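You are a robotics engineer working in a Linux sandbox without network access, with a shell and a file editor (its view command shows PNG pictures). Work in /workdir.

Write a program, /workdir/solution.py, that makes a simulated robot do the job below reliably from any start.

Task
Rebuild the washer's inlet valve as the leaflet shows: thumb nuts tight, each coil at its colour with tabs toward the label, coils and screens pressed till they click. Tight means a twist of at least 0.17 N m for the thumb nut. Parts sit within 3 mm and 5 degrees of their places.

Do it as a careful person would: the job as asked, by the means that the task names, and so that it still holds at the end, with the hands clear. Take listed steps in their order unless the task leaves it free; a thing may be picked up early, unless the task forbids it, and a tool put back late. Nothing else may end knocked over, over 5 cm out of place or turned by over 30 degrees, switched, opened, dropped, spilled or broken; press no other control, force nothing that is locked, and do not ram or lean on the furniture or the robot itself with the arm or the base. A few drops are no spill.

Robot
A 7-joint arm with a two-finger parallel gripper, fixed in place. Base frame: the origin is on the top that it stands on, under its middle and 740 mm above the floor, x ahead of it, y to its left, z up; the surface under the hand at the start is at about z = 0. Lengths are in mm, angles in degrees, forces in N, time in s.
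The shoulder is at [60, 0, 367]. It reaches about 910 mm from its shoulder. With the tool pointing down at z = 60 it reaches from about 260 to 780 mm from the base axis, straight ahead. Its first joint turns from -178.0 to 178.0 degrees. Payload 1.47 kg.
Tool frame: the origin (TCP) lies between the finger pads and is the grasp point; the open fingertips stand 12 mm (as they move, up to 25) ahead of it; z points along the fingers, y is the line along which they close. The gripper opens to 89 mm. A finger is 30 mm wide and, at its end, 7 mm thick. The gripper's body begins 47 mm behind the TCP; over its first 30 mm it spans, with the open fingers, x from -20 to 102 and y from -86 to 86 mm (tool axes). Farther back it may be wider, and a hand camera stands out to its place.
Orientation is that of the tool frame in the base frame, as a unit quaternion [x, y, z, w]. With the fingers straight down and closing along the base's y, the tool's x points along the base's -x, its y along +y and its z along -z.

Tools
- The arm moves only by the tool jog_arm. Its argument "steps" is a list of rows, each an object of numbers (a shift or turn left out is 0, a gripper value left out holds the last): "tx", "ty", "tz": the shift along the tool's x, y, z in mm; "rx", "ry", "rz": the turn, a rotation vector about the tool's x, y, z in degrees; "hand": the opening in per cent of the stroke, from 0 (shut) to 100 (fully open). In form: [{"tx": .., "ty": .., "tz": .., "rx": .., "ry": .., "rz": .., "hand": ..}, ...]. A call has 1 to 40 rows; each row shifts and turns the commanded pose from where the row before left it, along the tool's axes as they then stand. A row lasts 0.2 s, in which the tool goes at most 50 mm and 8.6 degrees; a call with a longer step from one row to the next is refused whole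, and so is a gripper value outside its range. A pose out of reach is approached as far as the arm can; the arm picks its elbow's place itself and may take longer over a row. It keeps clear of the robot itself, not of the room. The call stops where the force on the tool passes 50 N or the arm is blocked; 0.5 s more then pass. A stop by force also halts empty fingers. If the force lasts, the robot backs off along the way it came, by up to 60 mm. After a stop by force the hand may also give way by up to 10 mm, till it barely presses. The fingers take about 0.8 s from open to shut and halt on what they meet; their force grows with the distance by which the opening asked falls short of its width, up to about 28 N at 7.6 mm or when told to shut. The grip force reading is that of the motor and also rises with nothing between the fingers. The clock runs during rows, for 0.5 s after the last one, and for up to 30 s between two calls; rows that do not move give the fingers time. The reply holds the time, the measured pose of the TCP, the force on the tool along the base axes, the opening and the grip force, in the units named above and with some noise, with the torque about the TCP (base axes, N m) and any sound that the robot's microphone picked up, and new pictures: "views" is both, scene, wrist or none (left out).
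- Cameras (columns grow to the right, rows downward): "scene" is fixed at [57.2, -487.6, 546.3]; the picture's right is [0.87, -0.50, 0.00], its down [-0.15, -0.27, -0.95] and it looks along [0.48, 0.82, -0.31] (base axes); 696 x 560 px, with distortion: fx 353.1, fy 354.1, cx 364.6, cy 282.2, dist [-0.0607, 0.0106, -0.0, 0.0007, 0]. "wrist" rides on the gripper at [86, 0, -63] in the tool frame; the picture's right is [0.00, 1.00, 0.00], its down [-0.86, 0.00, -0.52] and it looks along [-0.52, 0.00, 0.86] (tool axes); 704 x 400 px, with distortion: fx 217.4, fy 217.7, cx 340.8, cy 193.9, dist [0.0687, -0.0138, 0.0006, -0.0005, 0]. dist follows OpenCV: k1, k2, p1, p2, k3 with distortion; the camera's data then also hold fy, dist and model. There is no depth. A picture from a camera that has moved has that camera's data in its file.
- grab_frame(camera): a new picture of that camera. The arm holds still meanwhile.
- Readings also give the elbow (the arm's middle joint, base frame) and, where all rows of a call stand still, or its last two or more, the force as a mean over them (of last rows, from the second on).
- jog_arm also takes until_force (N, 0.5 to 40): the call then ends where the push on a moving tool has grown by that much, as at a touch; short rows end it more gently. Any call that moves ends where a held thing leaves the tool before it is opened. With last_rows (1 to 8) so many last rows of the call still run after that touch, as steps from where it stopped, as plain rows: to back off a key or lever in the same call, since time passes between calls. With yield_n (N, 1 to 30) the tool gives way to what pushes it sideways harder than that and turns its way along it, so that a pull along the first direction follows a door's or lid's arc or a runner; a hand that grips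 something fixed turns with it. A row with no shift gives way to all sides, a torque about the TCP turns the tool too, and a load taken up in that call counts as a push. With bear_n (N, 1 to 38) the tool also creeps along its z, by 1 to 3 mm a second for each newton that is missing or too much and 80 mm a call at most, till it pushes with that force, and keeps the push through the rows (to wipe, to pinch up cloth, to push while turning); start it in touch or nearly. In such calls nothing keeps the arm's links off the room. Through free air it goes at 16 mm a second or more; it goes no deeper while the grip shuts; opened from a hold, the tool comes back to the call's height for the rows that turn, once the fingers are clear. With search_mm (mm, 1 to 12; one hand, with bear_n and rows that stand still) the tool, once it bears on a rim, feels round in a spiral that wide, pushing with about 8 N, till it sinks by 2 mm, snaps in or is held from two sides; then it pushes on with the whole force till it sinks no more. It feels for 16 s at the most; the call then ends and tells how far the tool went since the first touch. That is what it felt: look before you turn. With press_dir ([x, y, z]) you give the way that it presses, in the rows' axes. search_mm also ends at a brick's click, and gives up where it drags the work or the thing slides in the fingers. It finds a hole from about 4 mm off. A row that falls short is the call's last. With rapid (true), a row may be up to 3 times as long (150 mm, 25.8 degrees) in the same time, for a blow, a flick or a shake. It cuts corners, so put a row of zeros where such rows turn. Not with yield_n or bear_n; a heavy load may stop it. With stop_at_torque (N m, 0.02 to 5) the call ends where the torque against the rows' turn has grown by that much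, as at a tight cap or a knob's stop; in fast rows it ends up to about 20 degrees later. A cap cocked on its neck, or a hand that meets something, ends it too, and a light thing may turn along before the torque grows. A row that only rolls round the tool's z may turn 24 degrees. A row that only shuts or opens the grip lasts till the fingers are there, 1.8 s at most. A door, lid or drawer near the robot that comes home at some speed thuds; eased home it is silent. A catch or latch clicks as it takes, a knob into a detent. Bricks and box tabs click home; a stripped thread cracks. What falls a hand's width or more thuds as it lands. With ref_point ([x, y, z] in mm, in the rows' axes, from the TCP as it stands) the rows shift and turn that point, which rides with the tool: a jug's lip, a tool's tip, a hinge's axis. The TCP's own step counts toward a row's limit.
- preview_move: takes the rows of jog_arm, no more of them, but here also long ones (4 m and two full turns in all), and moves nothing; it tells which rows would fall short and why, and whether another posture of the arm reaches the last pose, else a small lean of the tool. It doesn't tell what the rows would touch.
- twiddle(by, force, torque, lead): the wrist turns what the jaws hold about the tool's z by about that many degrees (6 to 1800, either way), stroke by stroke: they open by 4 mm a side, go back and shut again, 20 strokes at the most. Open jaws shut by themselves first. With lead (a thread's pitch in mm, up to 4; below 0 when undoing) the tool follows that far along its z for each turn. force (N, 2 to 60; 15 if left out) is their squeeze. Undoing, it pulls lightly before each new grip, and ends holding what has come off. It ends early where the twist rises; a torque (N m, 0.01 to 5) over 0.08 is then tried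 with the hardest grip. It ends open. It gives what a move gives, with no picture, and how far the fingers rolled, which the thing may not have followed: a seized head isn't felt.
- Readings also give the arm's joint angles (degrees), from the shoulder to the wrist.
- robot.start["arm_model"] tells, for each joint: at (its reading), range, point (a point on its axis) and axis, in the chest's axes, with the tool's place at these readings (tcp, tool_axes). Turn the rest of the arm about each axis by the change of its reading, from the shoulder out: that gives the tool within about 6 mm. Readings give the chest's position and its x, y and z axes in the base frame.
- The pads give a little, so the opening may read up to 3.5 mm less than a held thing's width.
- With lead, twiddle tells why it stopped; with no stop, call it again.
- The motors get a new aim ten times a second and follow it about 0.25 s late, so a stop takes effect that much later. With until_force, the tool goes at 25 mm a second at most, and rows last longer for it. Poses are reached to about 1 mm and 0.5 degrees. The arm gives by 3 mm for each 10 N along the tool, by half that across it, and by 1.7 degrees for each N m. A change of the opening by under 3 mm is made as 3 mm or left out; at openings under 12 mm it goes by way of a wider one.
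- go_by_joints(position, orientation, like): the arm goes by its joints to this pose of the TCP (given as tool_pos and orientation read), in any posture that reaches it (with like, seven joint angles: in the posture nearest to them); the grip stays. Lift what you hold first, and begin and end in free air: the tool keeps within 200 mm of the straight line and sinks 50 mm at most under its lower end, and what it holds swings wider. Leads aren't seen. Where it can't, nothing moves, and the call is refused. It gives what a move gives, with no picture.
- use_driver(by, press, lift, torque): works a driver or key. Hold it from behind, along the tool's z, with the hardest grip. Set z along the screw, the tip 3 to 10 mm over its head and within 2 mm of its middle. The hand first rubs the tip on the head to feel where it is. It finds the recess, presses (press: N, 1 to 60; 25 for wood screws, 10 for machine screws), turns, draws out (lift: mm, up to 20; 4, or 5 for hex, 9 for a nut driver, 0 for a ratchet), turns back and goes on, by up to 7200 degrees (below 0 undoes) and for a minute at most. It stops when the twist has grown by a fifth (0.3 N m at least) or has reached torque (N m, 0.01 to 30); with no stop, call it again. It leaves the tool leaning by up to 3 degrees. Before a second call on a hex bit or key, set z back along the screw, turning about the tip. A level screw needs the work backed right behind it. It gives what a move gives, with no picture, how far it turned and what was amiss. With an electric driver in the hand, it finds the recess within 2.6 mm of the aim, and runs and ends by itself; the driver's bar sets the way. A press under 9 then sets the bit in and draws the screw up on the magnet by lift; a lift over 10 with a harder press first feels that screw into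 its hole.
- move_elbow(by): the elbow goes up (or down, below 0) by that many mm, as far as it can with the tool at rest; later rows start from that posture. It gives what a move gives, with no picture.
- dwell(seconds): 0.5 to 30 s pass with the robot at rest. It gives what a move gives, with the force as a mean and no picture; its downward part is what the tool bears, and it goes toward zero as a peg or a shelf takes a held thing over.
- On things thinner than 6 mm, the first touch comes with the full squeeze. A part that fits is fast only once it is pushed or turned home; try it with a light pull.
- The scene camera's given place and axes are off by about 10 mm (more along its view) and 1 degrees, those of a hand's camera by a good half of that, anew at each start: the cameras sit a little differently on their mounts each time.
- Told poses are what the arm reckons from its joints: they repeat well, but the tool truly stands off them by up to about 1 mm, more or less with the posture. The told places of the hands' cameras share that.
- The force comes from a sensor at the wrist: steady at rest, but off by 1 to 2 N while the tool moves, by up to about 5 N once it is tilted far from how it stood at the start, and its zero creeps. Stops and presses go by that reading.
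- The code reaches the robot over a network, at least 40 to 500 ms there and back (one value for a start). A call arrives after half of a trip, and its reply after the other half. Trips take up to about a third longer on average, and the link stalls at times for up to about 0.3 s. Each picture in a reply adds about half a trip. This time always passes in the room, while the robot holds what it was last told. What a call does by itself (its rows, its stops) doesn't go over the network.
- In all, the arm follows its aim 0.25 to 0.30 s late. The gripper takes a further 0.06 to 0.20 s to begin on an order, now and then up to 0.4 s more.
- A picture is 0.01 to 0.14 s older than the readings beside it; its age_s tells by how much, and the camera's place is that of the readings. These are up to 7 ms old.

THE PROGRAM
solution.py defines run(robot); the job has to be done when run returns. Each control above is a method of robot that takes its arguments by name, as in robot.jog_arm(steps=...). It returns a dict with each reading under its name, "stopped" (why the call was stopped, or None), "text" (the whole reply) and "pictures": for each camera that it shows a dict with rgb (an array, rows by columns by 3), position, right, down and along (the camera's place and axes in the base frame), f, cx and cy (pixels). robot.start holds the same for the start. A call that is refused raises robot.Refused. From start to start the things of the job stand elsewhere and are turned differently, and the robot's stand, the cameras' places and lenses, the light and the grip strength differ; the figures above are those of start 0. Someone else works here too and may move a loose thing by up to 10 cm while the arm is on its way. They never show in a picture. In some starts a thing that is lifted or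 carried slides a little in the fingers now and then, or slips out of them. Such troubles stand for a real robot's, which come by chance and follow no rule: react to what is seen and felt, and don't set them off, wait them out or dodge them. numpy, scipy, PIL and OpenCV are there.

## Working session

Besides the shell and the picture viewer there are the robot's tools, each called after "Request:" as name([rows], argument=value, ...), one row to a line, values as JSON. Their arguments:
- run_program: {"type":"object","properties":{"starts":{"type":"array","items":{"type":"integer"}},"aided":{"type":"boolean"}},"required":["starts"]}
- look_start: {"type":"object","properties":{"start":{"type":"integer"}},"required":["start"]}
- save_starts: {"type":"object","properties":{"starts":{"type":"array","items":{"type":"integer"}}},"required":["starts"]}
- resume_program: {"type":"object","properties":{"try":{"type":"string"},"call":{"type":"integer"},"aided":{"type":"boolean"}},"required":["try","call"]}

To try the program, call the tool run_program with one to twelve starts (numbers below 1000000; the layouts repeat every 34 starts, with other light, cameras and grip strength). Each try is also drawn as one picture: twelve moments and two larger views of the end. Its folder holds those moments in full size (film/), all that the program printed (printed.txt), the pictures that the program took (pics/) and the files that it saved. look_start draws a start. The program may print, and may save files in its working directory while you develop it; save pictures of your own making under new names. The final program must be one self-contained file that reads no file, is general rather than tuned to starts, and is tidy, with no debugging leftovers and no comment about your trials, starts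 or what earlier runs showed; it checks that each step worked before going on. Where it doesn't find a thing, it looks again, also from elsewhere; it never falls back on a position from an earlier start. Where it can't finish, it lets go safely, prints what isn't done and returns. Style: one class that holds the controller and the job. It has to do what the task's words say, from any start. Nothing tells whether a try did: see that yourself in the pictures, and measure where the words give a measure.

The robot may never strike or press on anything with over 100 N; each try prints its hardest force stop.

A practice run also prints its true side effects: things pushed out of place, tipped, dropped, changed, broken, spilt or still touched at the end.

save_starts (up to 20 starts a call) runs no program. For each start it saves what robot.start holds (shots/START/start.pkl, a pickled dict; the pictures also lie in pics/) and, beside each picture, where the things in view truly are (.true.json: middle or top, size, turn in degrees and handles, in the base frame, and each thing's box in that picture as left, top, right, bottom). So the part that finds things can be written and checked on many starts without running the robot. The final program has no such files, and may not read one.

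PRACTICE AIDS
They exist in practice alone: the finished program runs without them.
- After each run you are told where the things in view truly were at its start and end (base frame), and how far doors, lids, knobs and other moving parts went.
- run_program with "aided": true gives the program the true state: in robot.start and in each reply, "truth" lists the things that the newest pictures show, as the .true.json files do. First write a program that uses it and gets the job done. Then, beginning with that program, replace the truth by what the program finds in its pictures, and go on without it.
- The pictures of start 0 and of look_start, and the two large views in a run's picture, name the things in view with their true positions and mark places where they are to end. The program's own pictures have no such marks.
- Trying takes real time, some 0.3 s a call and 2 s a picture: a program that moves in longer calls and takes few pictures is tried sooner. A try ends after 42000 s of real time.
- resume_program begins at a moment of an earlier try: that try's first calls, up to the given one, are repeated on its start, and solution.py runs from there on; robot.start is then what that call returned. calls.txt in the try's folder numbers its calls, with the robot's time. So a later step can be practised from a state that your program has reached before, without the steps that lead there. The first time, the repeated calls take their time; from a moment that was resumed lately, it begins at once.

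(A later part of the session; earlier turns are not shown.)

Request:
run_program(starts=[37,41,45,48,52,56,62,64], aided=true)

```text
start 37: the program ran to its end; ended at 327 s after 147 calls; force stops 0; side effects: iv seal is still touched; picture: runs/012_start37/film.png
truly, at the start (base frame, mm): inlet valve body middle [353.0, 301.0, 28.0], turned -47.0 degrees; diaphragm middle [504.0, 573.0, 9.0], turned -123.0 degrees; guide tube middle [550.0, 543.0, 23.0], turned -123.0 degrees; diaphragm middle [474.0, 527.0, 9.0], turned -123.0 degrees; guide tube middle [520.0, 497.0, 23.0], turned -123.0 degrees; diaphragm middle [444.0, 481.0, 9.0], turned -123.0 degrees; guide tube middle [490.0, 451.0, 23.0], turned -123.0 degrees; retainer plate middle [317.0, 60.0, 15.0], turned -123.0 degrees; thumb nut middle [289.0, 120.0, 11.0], turned -123.0 degrees; thumb nut middle [251.0, 61.0, 11.0], turned -123.0 degrees; red coil middle [189.0, 65.0, 21.0], turned -123.0 degrees; yellow coil middle [259.0, 175.0, 21.0], turned -123.0 degrees; blue coil middle [224.0, 120.0, 21.0], turned -123.0 degrees; inlet screen middle [582.0, 492.0, 14.0], turned -123.0 degrees; inlet screen middle [550.0, 442.0, 14.0], turned -123.0 degrees; small red t-shirt middle [517.0, 54.0, 28.0], its own corners (two of the hem, then the upper outer ends) [[550.0, 46.0, 6.0], [532.0, 65.0, -1.0], [515.0, 158.0, -1.0], [485.0, -45.0, 0.0]], the middle of its top edge [471.0, 63.0, 0.0], 22% lying open
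truly, at the end (base frame, mm): inlet valve body middle [353.0, 301.0, 28.0], turned -47.0 degrees; diaphragm middle [504.0, 573.0, 9.0], turned -123.0 degrees; guide tube middle [550.0, 543.0, 23.0], turned -123.0 degrees; diaphragm middle [349.0, 301.0, 51.0], turned -137.0 degrees; guide tube middle [520.0, 497.0, 23.0], turned -123.0 degrees; diaphragm middle [322.0, 327.0, 44.0], turned -112.0 degrees; guide tube middle [490.0, 451.0, 23.0], turned -123.0 degrees; retainer plate middle [317.0, 60.0, 15.0], turned -123.0 degrees; thumb nut middle [289.0, 120.0, 11.0], turned -123.0 degrees; thumb nut middle [251.0, 61.0, 11.0], turned -123.0 degrees; red coil middle [189.0, 65.0, 21.0], turned -123.0 degrees; yellow coil middle [259.0, 175.0, 21.0], turned -123.0 degrees; blue coil middle [224.0, 120.0, 21.0], turned -123.0 degrees; inlet screen middle [582.0, 492.0, 14.0], turned -123.0 degrees; inlet screen middle [550.0, 442.0, 14.0], turned -123.0 degrees; coil tray middle [270.0, 90.0, 4.0], turned -123.0 degrees
GAVE UP diaphragm

start 41: the program ran to its end; ended at 261 s after 117 calls; force stops 0; side effects: iv seal is still touched; picture: runs/012_start41/film.png
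truly, at the start (base frame, mm): inlet valve body middle [520.0, -145.0, 26.0], turned 15.0 degrees; diaphragm middle [769.0, -317.0, 7.0], turned 135.0 degrees; guide tube middle [730.0, -356.0, 20.0], turned 135.0 degrees; diaphragm middle [730.0, -278.0, 7.0], turned 135.0 degrees; guide tube middle [691.0, -317.0, 20.0], turned 135.0 degrees; diaphragm middle [691.0, -239.0, 7.0], turned 135.0 degrees; guide tube middle [653.0, -278.0, 20.0], turned 135.0 degrees; retainer plate middle [297.0, -14.0, 12.0], turned 132.0 degrees; thumb nut middle [361.0, -3.0, 9.0], turned 132.0 degrees; thumb nut middle [315.0, 49.0, 9.0], turned 132.0 degrees; red coil middle [336.0, 108.0, 18.0], turned 132.0 degrees; yellow coil middle [422.0, 11.0, 18.0], turned 132.0 degrees; blue coil middle [379.0, 59.0, 18.0], turned 132.0 degrees; inlet screen middle [674.0, -377.0, 12.0], turned 135.0 degrees; inlet screen middle [631.0, -335.0, 12.0], turned 135.0 degrees; coil tray middle [338.0, 23.0, 2.0], turned 132.0 degrees
truly, at the end (base frame, mm): inlet valve body middle [519.0, -144.0, 26.0], turned 14.0 degrees; diaphragm middle [769.0, -317.0, 7.0], turned 135.0 degrees; guide tube middle [730.0, -356.0, 20.0], turned 135.0 degrees; diaphragm middle [730.0, -278.0, 7.0], turned 135.0 degrees; guide tube middle [691.0, -317.0, 20.0], turned 135.0 degrees; diaphragm middle [481.0, -159.0, 84.0], turned 148.0 degrees; guide tube middle [653.0, -278.0, 20.0], turned 135.0 degrees; retainer plate middle [297.0, -14.0, 12.0], turned 132.0 degrees; thumb nut middle [361.0, -3.0, 9.0], turned 132.0 degrees; thumb nut middle [315.0, 49.0, 9.0], turned 132.0 degrees; red coil middle [336.0, 108.0, 18.0], turned 132.0 degrees; yellow coil middle [422.0, 11.0, 18.0], turned 132.0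 degrees; blue coil middle [379.0, 59.0, 18.0], turned 132.0 degrees; inlet screen middle [674.0, -377.0, 12.0], turned 135.0 degrees; inlet screen middle [631.0, -335.0, 12.0], turned 135.0 degrees; small red t-shirt middle [258.0, -223.0, 26.0], its own corners (two of the hem, then the upper outer ends) [[244.0, -253.0, 4.0], [267.0, -240.0, -4.0], [360.0, -242.0, -4.0], [168.0, -172.0, -3.0]], the middle of its top edge [277.0, -180.0, -3.0], 22% lying open
GAVE UP diaphragm

start 45: the program ran to its end; ended at 246 s after 117 calls; force stops 1, the hardest at 50 N; side effects: iv seal is still touched; picture: runs/012_start45/film.png
truly, at the start (base frame, mm): inlet valve body middle [398.0, 348.0, 23.0], turned 11.0 degrees; diaphragm middle [137.0, 272.0, 4.0], turned 13.0 degrees; guide tube middle [124.0, 326.0, 17.0], turned 13.0 degrees; diaphragm middle [190.0, 285.0, 4.0], turned 13.0 degrees; guide tube middle [178.0, 338.0, 17.0], turned 13.0 degrees; diaphragm middle [244.0, 297.0, 4.0], turned 13.0 degrees; guide tube middle [231.0, 351.0, 17.0], turned 13.0 degrees; retainer plate middle [631.0, 504.0, 9.0], turned 14.0 degrees; thumb nut middle [610.0, 442.0, 6.0], turned 14.0 degrees; thumb nut middle [678.0, 460.0, 6.0], turned 14.0 degrees; red coil middle [721.0, 414.0, 15.0], turned 14.0 degrees; yellow coil middle [595.0, 382.0, 15.0], turned 14.0 degrees; blue coil middle [658.0, 398.0, 15.0], turned 14.0 degrees; inlet screen middle [136.0, 385.0, 9.0], turned 13.0 degrees; inlet screen middle [194.0, 399.0, 9.0], turned 13.0 degrees; diaphragm tray middle [178.0, 338.0, -3.0], turned 13.0 degrees
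truly, at the end (base frame, mm): inlet valve body middle [396.0, 346.0, 23.0], turned 12.0 degrees; diaphragm middle [137.0, 272.0, 4.0], turned 13.0 degrees; guide tube middle [124.0, 326.0, 17.0], turned 13.0 degrees; diaphragm middle [190.0, 285.0, 4.0], turned 13.0 degrees; guide tube middle [178.0, 338.0, 17.0], turned 13.0 degrees; diaphragm middle [356.0, 333.0, 41.0], turned -5.0 degrees; guide tube middle [231.0, 351.0, 17.0], turned 13.0 degrees; retainer plate middle [631.0, 504.0, 9.0], turned 14.0 degrees; thumb nut middle [610.0, 442.0, 6.0], turned 14.0 degrees; thumb nut middle [678.0, 460.0, 6.0], turned 14.0 degrees; red coil middle [721.0, 414.0, 15.0], turned 14.0 degrees; yellow coil middle [595.0, 382.0, 15.0], turned 14.0 degrees; blue coil middle [658.0, 398.0, 15.0], turned 14.0 degrees; inlet screen middle [136.0, 385.0, 9.0], turned 13.0 degrees; inlet screen middle [194.0, 399.0, 9.0], turned 13.0 degrees; diaphragm tray middle [178.0, 338.0, -3.0], turned 13.0 degrees
GAVE UP diaphragm

start 48: the program ran to its end; ended at 322 s after 180 calls; force stops 0; side effects: iv seal is still touched; picture: runs/012_start48/film.png
truly, at the start (base frame, mm): inlet valve body middle [399.0, 229.0, 27.0], turned -92.0 degrees; diaphragm middle [155.0, 127.0, 8.0], turned 7.0 degrees; guide tube middle [149.0, 182.0, 21.0], turned 7.0 degrees; diaphragm middle [210.0, 134.0, 8.0], turned 7.0 degrees; guide tube middle [203.0, 188.0, 21.0], turned 7.0 degrees; diaphragm middle [264.0, 140.0, 8.0], turned 7.0 degrees; guide tube middle [258.0, 195.0, 21.0], turned 7.0 degrees; retainer plate middle [670.0, 297.0, 13.0], turned 11.0 degrees; thumb nut middle [646.0, 237.0, 10.0], turned 11.0 degrees; thumb nut middle [715.0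, 249.0, 10.0], turned 11.0 degrees; red coil middle [754.0, 201.0, 19.0], turned 11.0 degrees; yellow coil middle [627.0, 177.0, 19.0], turned 11.0 degrees; blue coil middle [691.0, 189.0, 19.0], turned 11.0 degrees; inlet screen middle [167.0, 240.0, 13.0], turned 7.0 degrees; inlet screen middle [227.0, 246.0, 13.0], turned 7.0 degrees; inlet valve leaflet middle [204.0, 456.0, 129.0], turned 12.0 degrees
truly, at the end (base frame, mm): inlet valve body middle [399.0, 229.0, 27.0], turned -92.0 degrees; diaphragm middle [392.0, 189.0, 90.0], turned 38.0 degrees; guide tube middle [149.0, 182.0, 21.0], turned 7.0 degrees; diaphragm middle [395.0, 229.0, 43.0], turned 9.0 degrees; guide tube middle [203.0, 188.0, 21.0], turned 7.0 degrees; diaphragm middle [396.0, 269.0, 43.0], turned 5.0 degrees; guide tube middle [258.0, 195.0, 21.0], turned 7.0 degrees; retainer plate middle [670.0, 297.0, 13.0], turned 11.0 degrees; thumb nut middle [646.0, 237.0, 10.0], turned 11.0 degrees; thumb nut middle [715.0, 249.0, 10.0], turned 11.0 degrees; red coil middle [754.0, 201.0, 19.0], turned 11.0 degrees; yellow coil middle [627.0, 177.0, 19.0], turned 11.0 degrees; blue coil middle [691.0, 189.0, 19.0], turned 11.0 degrees; inlet screen middle [167.0, 240.0, 13.0], turned 7.0 degrees; inlet screen middle [227.0, 246.0, 13.0], turned 7.0 degrees; diaphragm tray middle [203.0, 188.0, 1.0], turned 7.0 degrees
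GAVE UP diaphragm

start 52: the program ran to its end; ended at 975 s after 464 calls; force stops 0; side effects: none; picture: runs/012_start52/film.png
truly, at the start (base frame, mm): inlet valve body middle [436.0, 254.0, 27.0], turned 77.0 degrees; diaphragm middle [158.0, 121.0, 8.0], turned 14.0 degrees; guide tube middle [144.0, 175.0, 22.0], turned 14.0 degrees; diaphragm middle [211.0, 135.0, 8.0], turned 14.0 degrees; guide tube middle [198.0, 188.0, 22.0], turned 14.0 degrees; diaphragm middle [264.0, 148.0, 8.0], turned 14.0 degrees; guide tube middle [251.0, 202.0, 22.0], turned 14.0 degrees; retainer plate middle [654.0, 360.0, 14.0], turned 14.0 degrees; thumb nut middle [634.0, 298.0, 10.0], turned 14.0 degrees; thumb nut middle [702.0, 316.0, 10.0], turned 14.0 degrees; red coil middle [744.0, 270.0, 20.0], turned 14.0 degrees; yellow coil middle [618.0, 238.0, 20.0], turned 14.0 degrees; blue coil middle [681.0, 254.0, 20.0], turned 14.0 degrees; inlet screen middle [155.0, 234.0, 13.0], turned 14.0 degrees; inlet screen middle [213.0, 249.0, 13.0], turned 14.0 degrees
truly, at the end (base frame, mm): inlet valve body middle [435.0, 254.0, 27.0], turned 77.0 degrees; guide tube middle [449.0, 291.0, 61.0], turned 32.0 degrees; guide tube middle [440.0, 252.0, 61.0], turned 37.0 degrees; guide tube middle [432.0, 213.0, 61.0], turned 2.0 degrees; retainer plate middle [441.0, 253.0, 48.0], turned 77.0 degrees; thumb nut middle [423.0, 174.0, 54.0], turned 12.0 degrees; thumb nut middle [458.0, 331.0, 54.0], turned 22.0 degrees; red coil middle [432.0, 213.0, 71.0], turned 78.0 degrees; yellow coil middle [440.0, 252.0, 71.0], turned 78.0 degrees; blue coil middle [449.0, 291.0, 71.0], turned 78.0 degrees; inlet screen middle [396.0, 295.0,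 50.0], turned 2.0 degrees; inlet screen middle [383.0, 233.0, 50.0], turned 1.0 degrees; small red t-shirt middle [501.0, 512.0, 27.0], its own corners (two of the hem, then the upper outer ends) [[482.0, 540.0, 5.0], [482.0, 513.0, -2.0], [432.0, 434.0, -2.0], [591.0, 562.0, -2.0]], the middle of its top edge [528.0, 473.0, -2.0], 22% lying open; coil tray middle [668.0, 307.0, 3.0], turned 14.0 degrees; diaphragm tray middle [198.0, 188.0, 1.0], turned 14.0 degrees; inlet valve leaflet middle [87.0, 448.0, 129.0], turned 13.0 degrees

start 56: the program ran to its end; ended at 270 s after 143 calls; force stops 0; side effects: iv seal is still touched; picture: runs/012_start56/film.png
truly, at the start (base frame, mm): inlet valve body middle [200.0, 483.0, 22.0], turned -93.0 degrees; diaphragm middle [206.0, 761.0, 3.0], turned -89.0 degrees; guide tube middle [261.0, 762.0, 17.0], turned -89.0 degrees; diaphragm middle [207.0, 706.0, 3.0], turned -89.0 degrees; guide tube middle [262.0, 707.0, 17.0], turned -89.0 degrees; diaphragm middle [208.0, 651.0, 3.0], turned -89.0 degrees; guide tube middle [263.0, 652.0, 17.0], turned -89.0 degrees; retainer plate middle [325.0, 221.0, 9.0], turned -93.0 degrees; thumb nut middle [272.0, 258.0, 5.0], turned -93.0 degrees; thumb nut middle [269.0, 189.0, 5.0], turned -93.0 degrees; red coil middle [213.0, 161.0, 15.0], turned -93.0 degrees; yellow coil middle [219.0, 291.0, 15.0], turned -93.0 degrees; blue coil middle [216.0, 226.0, 15.0], turned -93.0 degrees; inlet screen middle [316.0, 738.0, 8.0], turned -89.0 degrees; inlet screen middle [317.0, 678.0, 8.0], turned -89.0 degrees
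truly, at the end (base frame, mm): inlet valve body middle [200.0, 484.0, 22.0], turned -93.0 degrees; diaphragm middle [206.0, 761.0, 3.0], turned -89.0 degrees; guide tube middle [261.0, 762.0, 17.0], turned -89.0 degrees; diaphragm middle [195.0, 482.0, 87.0], turned -89.0 degrees; guide tube middle [262.0, 707.0, 17.0], turned -89.0 degrees; diaphragm middle [198.0, 525.0, 38.0], turned -92.0 degrees; guide tube middle [263.0, 652.0, 17.0], turned -89.0 degrees; retainer plate middle [325.0, 221.0, 9.0], turned -93.0 degrees; thumb nut middle [272.0, 258.0, 5.0], turned -93.0 degrees; thumb nut middle [269.0, 189.0, 5.0], turned -93.0 degrees; red coil middle [213.0, 161.0, 15.0], turned -93.0 degrees; yellow coil middle [219.0, 291.0, 15.0], turned -93.0 degrees; blue coil middle [216.0, 226.0, 15.0], turned -93.0 degrees; inlet screen middle [316.0, 738.0, 8.0], turned -89.0 degrees; inlet screen middle [317.0, 678.0, 8.0], turned -89.0 degrees; diaphragm tray middle [262.0, 707.0, -4.0], turned -89.0 degrees
GAVE UP diaphragm

start 62: the program ran to its end; ended at 402 s after 177 calls; force stops 0; side effects: iv seal is still touched; picture: runs/012_start62/film.png
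truly, at the start (base frame, mm): inlet valve body middle [399.0, -379.0, 26.0], turned 104.0 degrees; diaphragm middle [461.0, -668.0, 7.0], turned 99.0 degrees; guide tube middle [407.0, -676.0, 20.0], turned 99.0 degrees; diaphragm middle [453.0, -614.0, 7.0], turned 99.0 degrees; guide tube middle [399.0, -622.0, 20.0], turned 99.0 degrees; diaphragm middle [445.0, -559.0, 7.0], turned 99.0 degrees; guide tube middle [390.0, -568.0, 20.0], turned 99.0 degrees; retainer plate middle [261.0, -137.0, 12.0], turned 93.0 degrees; thumb nut middle [318.0, -169.0, 9.0], turned 93.0 degrees; thumb nut middle [314.0, -99.0, 9.0], turned 93.0 degrees; red coil middle [367.0, -66.0, 18.0], turned 93.0 degrees; yellow coil middle [375.0, -195.0, 18.0], turned 93.0 degrees; blue coil middle [371.0, -130.0, 18.0], turned 93.0 degrees; inlet screen middle [349.0, -660.0, 12.0], turned 99.0 degrees; inlet screen middle [340.0, -601.0, 12.0], turned 99.0 degrees; small red t-shirt middle [106.0, -289.0, 26.0], its own corners (two of the hem, then the upper outer ends) [[76.0, -305.0, 4.0], [102.0, -308.0, -4.0], [177.0, -365.0, -4.0], [64.0, -194.0, -3.0]], the middle of its top edge [146.0, -266.0, -3.0], 22% lying open
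truly, at the end (base frame, mm): inlet valve body middle [399.0, -379.0, 26.0], turned 104.0 degrees; diaphragm middle [461.0, -668.0, 7.0], turned 99.0 degrees; guide tube middle [407.0, -676.0, 20.0], turned 99.0 degrees; diaphragm middle [402.0, -377.0, 45.0], turned 82.0 degrees; guide tube middle [399.0, -622.0, 20.0], turned 99.0 degrees; diaphragm middle [414.0, -417.0, 42.0], turned 115.0 degrees; guide tube middle [390.0, -568.0, 20.0], turned 99.0 degrees; retainer plate middle [261.0, -137.0, 12.0], turned 93.0 degrees; yellow coil middle [375.0, -195.0, 18.0], turned 93.0 degrees; inlet screen middle [349.0, -660.0, 12.0], turned 99.0 degrees; inlet screen middle [340.0, -601.0, 12.0], turned 99.0 degrees; diaphragm tray middle [399.0, -622.0, 0.0], turned 99.0 degrees; coil tray middle [316.0, -134.0, 2.0], turned 93.0 degrees; small red t-shirt middle [106.0, -289.0, 26.0], its own corners (two of the hem, then the upper outer ends) [[76.0, -305.0, 4.0], [102.0, -308.0, -4.0], [177.0, -365.0, -4.0], [64.0, -194.0, -3.0]], the middle of its top edge [146.0, -266.0, -3.0], 22% lying open; inlet valve leaflet middle [177.0, -736.0, 128.0], turned 99.0 degrees
GAVE UP diaphragm

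start 64: the program ran to its end; ended at 269 s after 117 calls; force stops 0; side effects: iv seal is still touched; picture: runs/012_start64/film.png
truly, at the start (base frame, mm): inlet valve body middle [216.0, 496.0, 29.0], turned 114.0 degrees; diaphragm middle [86.0, 764.0, 10.0], turned -78.0 degrees; guide tube middle [140.0, 775.0, 23.0], turned -78.0 degrees; diaphragm middle [97.0, 710.0, 10.0], turned -78.0 degrees; guide tube middle [151.0, 721.0, 23.0], turned -78.0 degrees; diaphragm middle [108.0, 656.0, 10.0], turned -78.0 degrees; guide tube middle [162.0, 667.0, 23.0], turned -78.0 degrees; retainer plate middle [311.0, 252.0, 15.0], turned -82.0 degrees; thumb nut middle [252.0, 279.0, 12.0], turned -82.0 degrees; thumb nut middle [262.0, 209.0, 12.0], turned -82.0 degrees; red coil middle [212.0, 172.0, 21.0], turned -82.0 degrees; yellow coil middle [193.0, 300.0, 21.0], turned -82.0 degrees; blue coil middle [203.0, 236.0, 21.0], turned -82.0 degrees; inlet screen middle [199.0, 761.0, 15.0], turned -78.0 degrees; inlet screen middle [211.0, 702.0, 15.0], turned -78.0 degrees; small red t-shirt middle [461.0, 403.0, 29.0], its own corners (two of the hem, then the upper outer ends) [[489.0, 420.0, 7.0], [463.0, 422.0, 0.0], [386.0, 476.0, -1.0], [507.0, 311.0, 0.0]], the middle of its top edge [421.0, 378.0, 0.0], 22% lying open
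truly, at the end (base frame, mm): inlet valve body middle [215.0, 494.0, 29.0], turned 113.0 degrees; diaphragm middle [86.0, 764.0, 10.0], turned -78.0 degrees; guide tube middle [140.0, 775.0, 23.0], turned -78.0 degrees; diaphragm middle [97.0, 710.0, 10.0], turned -78.0 degrees; guide tube middle [151.0, 721.0, 23.0], turned -78.0 degrees; diaphragm middle [232.0, 463.0, 89.0], turned -79.0 degrees; guide tube middle [162.0, 667.0, 23.0], turned -78.0 degrees; retainer plate middle [311.0, 252.0, 15.0], turned -82.0 degrees; thumb nut middle [252.0, 279.0, 12.0], turned -82.0 degrees; thumb nut middle [262.0, 209.0, 12.0], turned -82.0 degrees; red coil middle [212.0, 172.0, 21.0], turned -82.0 degrees; yellow coil middle [193.0, 300.0, 21.0], turned -82.0 degrees; blue coil middle [203.0, 236.0, 21.0], turned -82.0 degrees; inlet screen middle [199.0, 761.0, 15.0], turned -78.0 degrees; inlet screen middle [211.0, 702.0, 15.0], turned -78.0 degrees; coil tray middle [257.0, 244.0, 5.0], turned -82.0 degrees
GAVE UP diaphragm
```

```bash
cd /workdir/runs; for s in 41 45 64 48; do echo == $s; grep -E "^#.*(lower|REF)|since the first" 012_start$s/log.txt | cut -c1-120 | head -7; done; sed -n '/REF/,/TROUBLE/p' 012_start45/log.txt | grep "^#" | cut -c1-200 | head -12;  sed -n 77,84p 012_start45/spy.txt | cut -c1-250
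```

```text
== 41
#72 REF 11.30 <diaphragm [691.95 -239.15 0.76] z[0.00 0.00 1.00] yaw-0.0>
#81 lower 4 [0.86 -0.03 2.41] (0.10, -0.40, 0.10) None
the tool went since the first touch: [-2.2, -1.3, 0.6]
#92 lower 4 [0.06 0.05 2.31] (-0.10, -0.30, 0.40) None
the tool went since the first touch: [-2.0, 0.0, 0.2]
#103 lower 4 [0.30 -0.08 4.81] (-0.30, 0.00, 0.40) None
the tool went since the first touch: [-2.4, 0.4, -2.1]
== 45
#72 REF 11.50 <diaphragm [244.35 297.71 -2.46] z[0.00 0.00 1.00] yaw-0.0>
#81 lower 4 [-0.16 0.26 2.56] (-0.20, -0.30, 0.30) None
the tool went since the first touch: [-1.4, 0.3, 0.1]
#92 lower 4 [0.15 0.43 2.76] (0.20, -0.10, 0.20) None
the tool went since the first touch: [-1.4, -4.1, 0.3]
#103 lower 4 [0.09 0.24 4.06] (0.00, -0.60, -0.20) None
the tool went since the first touch: [-1.3, -0.2, -1.4]
== 64
#72 REF 11.50 <diaphragm [108.04 656.48 3.83] z[-0.00 0.00 1.00] yaw0.0>
#81 lower 4 [0.21 0.61 2.82] (-0.40, 0.20, 0.70) None
the tool went since the first touch: [0.8, 0.1, 0.1]
#92 lower 4 [0.03 -0.17 2.52] (0.20, 0.30, 0.20) None
the tool went since the first touch: [-0.7, -1.2, 0.2]
#103 lower 4 [-0.34 0.28 2.62] (-0.40, 0.00, 0.40) None
the tool went since the first touch: [0.4, 0.8, 0.1]
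== 48
#72 REF 11.20 <diaphragm [263.65 140.16 1.54] z[0.00 0.00 1.00] yaw-0.0>
#81 lower 4 [0.47 0.25 1.66] (0.20, -0.30, 0.10) None
#98 REF 11.60 <diaphragm [210.19 133.97 2.69] z[0.00 0.00 1.00] yaw0.0>
#107 lower 4 [1.08 0.69 2.21] (-0.40, -0.40, 0.30) None
the tool went since the first touch: [-0.8, -2.2, 0.1]
#118 lower 4 [0.60 0.06 2.11] (0.30, -0.10, 0.60) None
#135 REF 11.60 <diaphragm [155.89 127.23 2.48] z[0.00 0.00 1.00] yaw-0.0>
#72 REF 11.50 <diaphragm [244.35 297.71 -2.46] z[0.00 0.00 1.00] yaw-0.0>
#72       TRUE diaphragm [244.0, 297.0, 4.0] y13.0 t0 [-3.0, 10.0]
#77 held (0.46, [0.15 -0.03 -0.00], [-0.00 -0.01 -0.00]) (0.49, [-3.94 0.00 3.64], [0.00 -3.13 0.00]) 0.44 <diaphragm [358.92 335.67 57.34] z[0.00 -0.00 1.00] yaw-18.6>
#77       TRUE diaphragm [359.0, 335.0, 63.0] y-6.0 t0 [57.0, 70.0]
#77 valve 0.72 [-0.23 -0.24 -0.00] -0.12
#79 held (0.40, [-0.05 0.02 -0.00], [0.00 -0.00 -0.00]) (0.39, [-2.28 0.07 2.11], [0.00 -0.81 0.00]) 0.41 <diaphragm [359.02 336.07 49.34] z[0.00 -0.00 1.00] yaw-18.6>
#79       TRUE diaphragm [359.0, 335.0, 55.0] y-6.0 t0 [49.0, 62.0]
#79 valve 0.71 [0.22 -0.09 0.00] -0.01
#81 lower 4 [-0.16 0.26 2.56] (-0.20, -0.30, 0.30) None
#82 search time_s: 158.9
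#82 TROUBLE the diaphragm doesn't go in
#77 135.2 jog_arm views=wrist n=1 -> [359.1, 335.8, 87.2] F[0.2, -0.4, -0.2] T[0.05, 0.05, 0.01] w11.5 g20.5  
#78 136.5 jog_arm n=2 tx=-0.31 ty=-0.06 tz=8.0 -> [359.2, 336.1, 79.1] F[0.4, -0.4, 0.0] T[0.05, 0.06, 0.01] w11.5 g20.6  
#79 137.4 jog_arm views=wrist n=1 -> [359.2, 336.2, 79.2] F[0.3, -0.4, 0.0] T[0.05, 0.06, 0.01] w11.5 g20.4  
#80 138.4 jog_arm n=1 tx=0.12 ty=0.2 -> [359.2, 336.2, 79.2] F[0.4, -0.1, -0.2] T[0.01, 0.06, 0.01] w11.5 g21.1  
#81 141.5 jog_arm until_force=4 n=14 tx=-0.05 ty=-0.08 tz=21.0 -> [359.4, 336.2, 64.8] F[-0.2, -0.3, 0.3] T[0.03, 0.07, 0.01] w11.5 g20.6 stopped in row 12: force 
#82 158.9 jog_arm bear_n=6 search_mm=3 press_dir=[-0.004443532608423697, 0.0005204137289144869, 0.9999899920436748] n=3 -> [358.4, 336.5, 64.9] F[2.5, -2.0, 3.6] T[-0.06, 0.05, -0.01] w11.5 g20.3  {'the tool went since the first touch': [-1.4, 0.3, 0
#83 159.8 jog_arm views=wrist n=1 -> [358.5, 336.5, 64.9] F[1.6, -2.3, 4.6] T[-0.02, 0.05, -0.02] w11.5 g20.2  
#84 162.3 jog_arm until_force=6 n=9 tx=0.15 ty=0.35 tz=-45.0 -> [356.3, 337.0, 107.5] F[0.2, -0.4, -0.7] T[0.05, 0.03, 0.01] w11.5 g20.9  
```

```bash
cd /workdir/runs; grep -E "^#[0-9]+ (=====|held|valve|lower|seat|yaws|room|TROUBLE|search|label)" 012_start52/log.txt | sed 's/<.*//; s/np.float64//g' | cut -c1-190
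```

```text
#54 label {'red': array([1., 0., 0.]), 'yellow': array([0., 1., 0.]), 'blue': array([0., 0., 1.])}
#54 ===== diaphragm -40.00 17.20
#77 held (0.52, [-0.28 0.02 -0.00], [0.00 -0.00 0.00]) (0.52, [-5.96 -0.04 5.76], [-0.00 -0.38 -0.00]) 0.47 
#77 valve 0.68 [0.02 -0.30 0.00] 0.03
#79 held (0.47, [-0.22 -0.05 -0.00], [-0.00 -0.01 -0.00]) (0.34, [9.77 -0.11 10.47], [-0.00 25.34 0.00]) 0.46 
#79 valve 0.68 [0.04 0.32 0.00] -0.05
#81 lower 4 [0.58 0.31 1.83] (-0.30, 0.20, 0.80) None
#84 seat diaphragm 0.75 0.78 0.65 [0.24 0.59 -0.41] [0.62 0.93 -0.00] 
#84 ===== diaphragm 0.00 25.10
#103 held (0.37, [-0.36 -0.04 -0.00], [-0.00 0.01 0.00]) (0.40, [-8.09 0.00 -8.57], [0.00 23.75 -0.00]) 0.33 
#103 valve 0.69 [0.02 -0.09 0.00] 0.03
#105 held (0.33, [-0.09 -0.07 0.00], [-0.00 -0.01 0.00]) (0.29, [12.35 -0.04 7.58], [-0.00 22.21 0.00]) 0.31 
#105 valve 0.69 [0.22 0.02 -0.00] 0.02
#107 lower 4 [0.47 0.45 1.53] (-0.10, -0.10, 0.00) None
#110 seat diaphragm 0.71 0.77 0.69 [0.80 0.41 0.22] [0.28 0.75 -0.00] 
#110 ===== diaphragm 40.00 26.45
#129 held (0.50, [0.30 0.03 0.00], [-0.00 -0.01 0.00]) (0.57, [-3.49 -0.01 3.83], [-0.00 -2.41 0.00]) 0.44 
#129 valve 0.68 [-0.29 -0.02 0.00] 0.02
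#131 held (0.53, [0.31 -0.01 0.00], [-0.00 -0.01 0.00]) (0.55, [-3.52 -0.06 3.81], [-0.00 -2.63 0.00]) 0.46 
#131 valve 0.66 [0.01 -0.11 0.00] 0.03
#133 lower 4 [1.16 0.65 1.97] (0.00, -0.10, 1.20) None
#136 seat diaphragm 0.49 0.53 0.58 [-0.26 0.13 0.50] [2.01 -1.97 -0.02] 
#136 ===== guide tube -40.00 27.63
#154 held (0.32, [-0.58 -0.11 0.00], [-0.01 -0.00 0.00]) (0.36, [-7.94 -0.08 9.34], [0.01 -3.78 0.00]) 0.25 
#154 valve 0.72 [0.04 0.34 0.00] -0.06
#156 held (0.35, [-0.61 0.01 -0.00], [0.01 -0.04 -0.00]) (0.42, [3.95 0.18 8.70], [-0.00 -19.32 -0.00]) 0.28 
#156 valve 0.72 [-0.06 -0.34 0.00] -0.01
#158 lower 4 [0.53 0.28 0.14] (-0.40, 0.00, 0.90) None
#161 seat guide tube 0.61 0.61 1.00 [-0.34 0.01 -0.58] [0.31 -0.09 0.00] 
#161 ===== guide tube 0.00 28.74
#179 held (0.49, [0.48 -0.09 -0.00], [0.02 -0.03 -0.00]) (0.49, [-2.72 -0.05 7.10], [-0.00 12.23 0.00]) 0.42 
#179 valve 0.77 [0.25 0.02 -0.00] 0.00
#181 held (0.51, [0.62 -0.05 -0.00], [0.01 -0.03 -0.00]) (0.52, [-2.68 -0.02 7.33], [0.00 12.84 -0.00]) 0.44 
#181 valve 0.77 [0.04 0.08 -0.00] 0.03
#183 lower 4 [-0.02 0.14 2.53] (-0.30, 0.00, 0.40) None
#184 search time_s: 285.2
#187 seat guide tube 0.39 0.42 0.80 [0.15 0.56 -0.37] [-0.12 -0.22 -0.00] 
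#187 ===== guide tube 40.00 29.76
#205 held (0.46, [0.09 0.08 0.00], [-0.02 -0.03 0.01]) (0.47, [-0.33 0.08 -0.10], [-0.01 -2.37 0.00]) 0.44 
#205 valve 0.68 [-0.12 -0.24 -0.00] 0.00
#207 held (0.48, [0.26 -0.11 0.00], [0.02 -0.01 -0.01]) (0.48, [-0.78 -0.06 1.54], [-0.00 0.07 0.00]) 0.47 
#207 valve 0.67 [0.02 0.10 -0.00] -0.01
#209 lower 4 [0.25 -0.25 0.54] (-0.60, -0.10, 0.70) None
#212 seat guide tube 0.60 0.60 0.60 [-0.21 0.38 -0.04] [-0.24 0.69 0.00] 
#212 ===== retainer plate 0 30.71
#223 yaws [0.73 0.05 0.73 0.05]
#235 held (0.67, [-0.10 0.13 0.00], [-0.03 -0.10 -0.08]) (0.72, [-0.06 0.10 0.34], [-0.01 -0.34 -0.08]) 0.67 
#235 valve 0.74 [-0.29 0.15 -0.00] 0.06
#237 held (0.72, [0.04 0.07 -0.00], [-0.01 -0.29 -0.08]) (0.72, [0.06 0.06 -0.00], [-0.00 -0.35 -0.08]) 0.69 
#237 valve 0.76 [0.15 -0.12 -0.00] -0.00
#239 lower 4 [0.38 0.51 -0.02] (-0.90, -0.20, 0.80) None
#242 seat retainer plate 0.62 0.71 1.00 [0.85 -0.05 0.31] [0.56 4.13 -0.09] 
#242 ===== thumb nut -80.00 38.50
#261 held (0.73, [-0.14 0.11 0.00], [0.01 0.01 0.00]) (0.74, [-0.72 0.10 0.50], [0.01 -0.11 0.00]) 0.73 
#261 valve 0.73 [-0.26 0.12 0.00] -0.04
#263 held (0.71, [-0.04 -0.21 0.00], [-0.01 0.01 -0.00]) (0.71, [-0.50 -0.17 0.40], [-0.01 -0.24 -0.00]) 0.71 
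#263 valve 0.71 [-0.10 0.37 0.00] 0.00
#265 lower 4 [0.19 -0.19 6.14] (0.10, 0.10, -0.10) None
#267 room {-160: (13.81005679402461), -140: (17.223428552826608), -120: (17.239427269295746), -100: (14.949213452476563), -80: (8.357057417402883), -60: (6.464857807767934), -40: (8.38383119
#276 seat thumb nut 0.57 0.71 1.00 [-0.03 -0.75 0.63] [-0.69 -0.09 -0.00] 
#276 ===== thumb nut 80.00 39.85
#295 held (0.65, [0.26 -0.09 0.00], [-0.01 0.01 -0.00]) (0.67, [-0.48 -0.10 0.84], [-0.01 0.12 -0.00]) 0.64 
#295 valve 0.70 [0.30 -0.51 -0.00] -0.03
#297 held (0.67, [0.22 -0.27 0.00], [-0.01 0.01 -0.00]) (0.68, [-0.71 -0.29 0.88], [-0.02 -0.16 -0.00]) 0.65 
#297 valve 0.71 [-0.08 0.26 -0.00] 0.01
#299 lower 4 [0.49 0.06 6.40] (-0.10, 0.90, -0.40) None
#301 room {-160: (17.212204459139567), -140: (17.282678695909354), -120: (16.695916992298525), -100: (9.906150908513528), -80: (5.720084164293617), -60: (8.040725041028686), -40: (7.69999325
#310 seat thumb nut 0.75 0.76 1.00 [0.14 0.11 0.81] [0.43 0.49 -0.00] 
#310 ===== screen -32.00 40.98
#328 held (0.36, [-0.25 0.02 0.00], [0.00 -0.00 -0.00]) (0.42, [-4.11 -0.03 3.94], [0.00 0.09 -0.00]) 0.36 
#328 valve 0.80 [-0.24 0.11 0.00] 0.13
#330 held (0.32, [0.10 -0.05 0.00], [-0.00 -0.00 0.00]) (0.37, [-4.54 0.11 4.87], [0.00 1.78 -0.00]) 0.31 
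#330 valve 0.75 [0.05 -0.18 -0.00] 0.01
#332 lower 4 [0.42 0.40 8.75] (0.10, 0.90, -1.10) None
#333 search time_s: 791.7
#334 lower 20 [1.61 1.60 2.95] (-0.70, 0.10, -0.80) None
#335 lower 30 [1.62 1.80 -0.85] (0.40, 0.40, -0.30) snap
#339 seat screen 0.74 0.73 0.81 [0.57 -0.25 0.49] [0.68 -1.12 -0.02] 
#339 ===== screen 32.00 42.31
#357 held (0.45, [-0.27 -0.03 0.00], [-0.00 0.00 -0.00]) (0.45, [-4.21 0.02 -2.40], [0.00 -22.32 0.00]) 0.45 
#357 valve 0.82 [0.33 -0.04 0.00] -0.03
#359 held (0.44, [0.08 -0.17 0.00], [-0.01 0.01 -0.00]) (0.45, [-3.49 -0.07 3.05], [-0.01 -0.29 0.00]) 0.41 
#359 valve 0.77 [-0.27 -0.00 0.00] -0.05
#361 lower 4 [0.39 0.43 1.92] (-0.70, 0.10, -0.50) None
#362 lower 20 [0.79 0.43 0.92] (-0.10, 0.90, -2.90) snap
#366 seat screen 0.72 0.72 0.81 [0.58 -0.57 0.33] [0.22 -1.02 -0.01] 
#366 ===== red coil -40.00 43.51
#373 yaws [0.67 0.47 0.59 0.46]
#385 held (0.54, [-0.09 -0.11 -0.00], [-0.04 -0.01 -0.00]) (0.56, [-1.19 -0.07 0.80], [-0.03 -0.68 0.01]) 0.53 
#385 valve 0.74 [-0.05 0.50 0.00] -0.22
#387 held (0.56, [0.01 -0.14 -0.00], [-0.04 -0.00 -0.01]) (0.58, [-1.21 -0.10 0.89], [-0.03 -0.95 -0.00]) 0.54 
#387 valve 0.78 [0.06 -0.11 0.00] 0.04
#389 lower 4 [-0.10 -0.52 2.08] (-0.70, 0.70, -0.30) None
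#390 lower 20 [1.10 -0.42 1.78] (-2.00, 0.00, 2.10) None
#391 lower 30 [1.10 0.28 0.08] (-0.30, 2.10, 0.20) snap
#395 seat red coil 0.54 0.54 0.85 [-0.44 -0.31 0.62] [-0.69 0.39 0.49] 
#395 ===== yellow coil 0.00 44.56
#402 yaws [0.58 0.72 0.59 0.46]
#402 TROUBLE the yellow coil stands another way round
#405 ===== yellow coil 0.00 44.90
#412 yaws [0.74 0.51 0.58 0.52]
#424 held (0.61, [0.12 -0.14 0.00], [-0.02 0.02 -0.01]) (0.67, [-1.09 -0.06 1.50], [0.01 0.61 -0.02]) 0.61 
#424 valve 0.74 [-0.15 -0.44 0.00] 0.18
#426 held (0.59, [0.15 -0.22 0.00], [-0.01 0.01 -0.01]) (0.64, [-0.81 -0.15 1.34], [-0.01 0.60 -0.01]) 0.58 
#426 valve 0.74 [-0.04 0.03 0.00] 0.02
#428 lower 4 [0.50 0.49 2.68] (-1.40, 0.30, -0.60) None
#429 lower 20 [1.30 0.69 2.58] (-2.20, 0.40, 1.60) None
#430 lower 30 [1.30 1.09 0.18] (-0.70, 1.70, -1.40) snap
#434 seat yellow coil 0.62 0.64 0.31 [-0.48 -0.50 0.39] [-1.36 -0.06 0.19] 
#434 ===== blue coil 40.00 46.00
#441 yaws [0.67 0.44 0.48 0.47]
#453 held (0.54, [0.06 -0.06 0.00], [-0.04 0.02 0.00]) (0.56, [-0.65 0.00 0.87], [-0.02 0.73 0.00]) 0.54 
#453 valve 0.69 [-0.02 -0.82 -0.00] 0.20
#455 held (0.54, [0.26 -0.13 0.00], [-0.03 0.03 0.00]) (0.59, [-0.96 -0.04 1.36], [-0.03 0.60 0.01]) 0.54 
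#455 valve 0.69 [0.02 -0.06 -0.00] 0.09
#457 lower 4 [0.29 0.74 1.87] (-1.10, 0.40, -0.80) None
#458 lower 20 [1.59 1.04 1.87] (-1.90, 0.60, 1.20) None
#459 lower 30 [0.79 0.54 0.57] (-0.90, 1.60, -0.50) snap
#463 seat blue coil 0.50 0.50 0.69 [0.66 -0.27 0.77] [-0.75 -0.15 0.09] 
```

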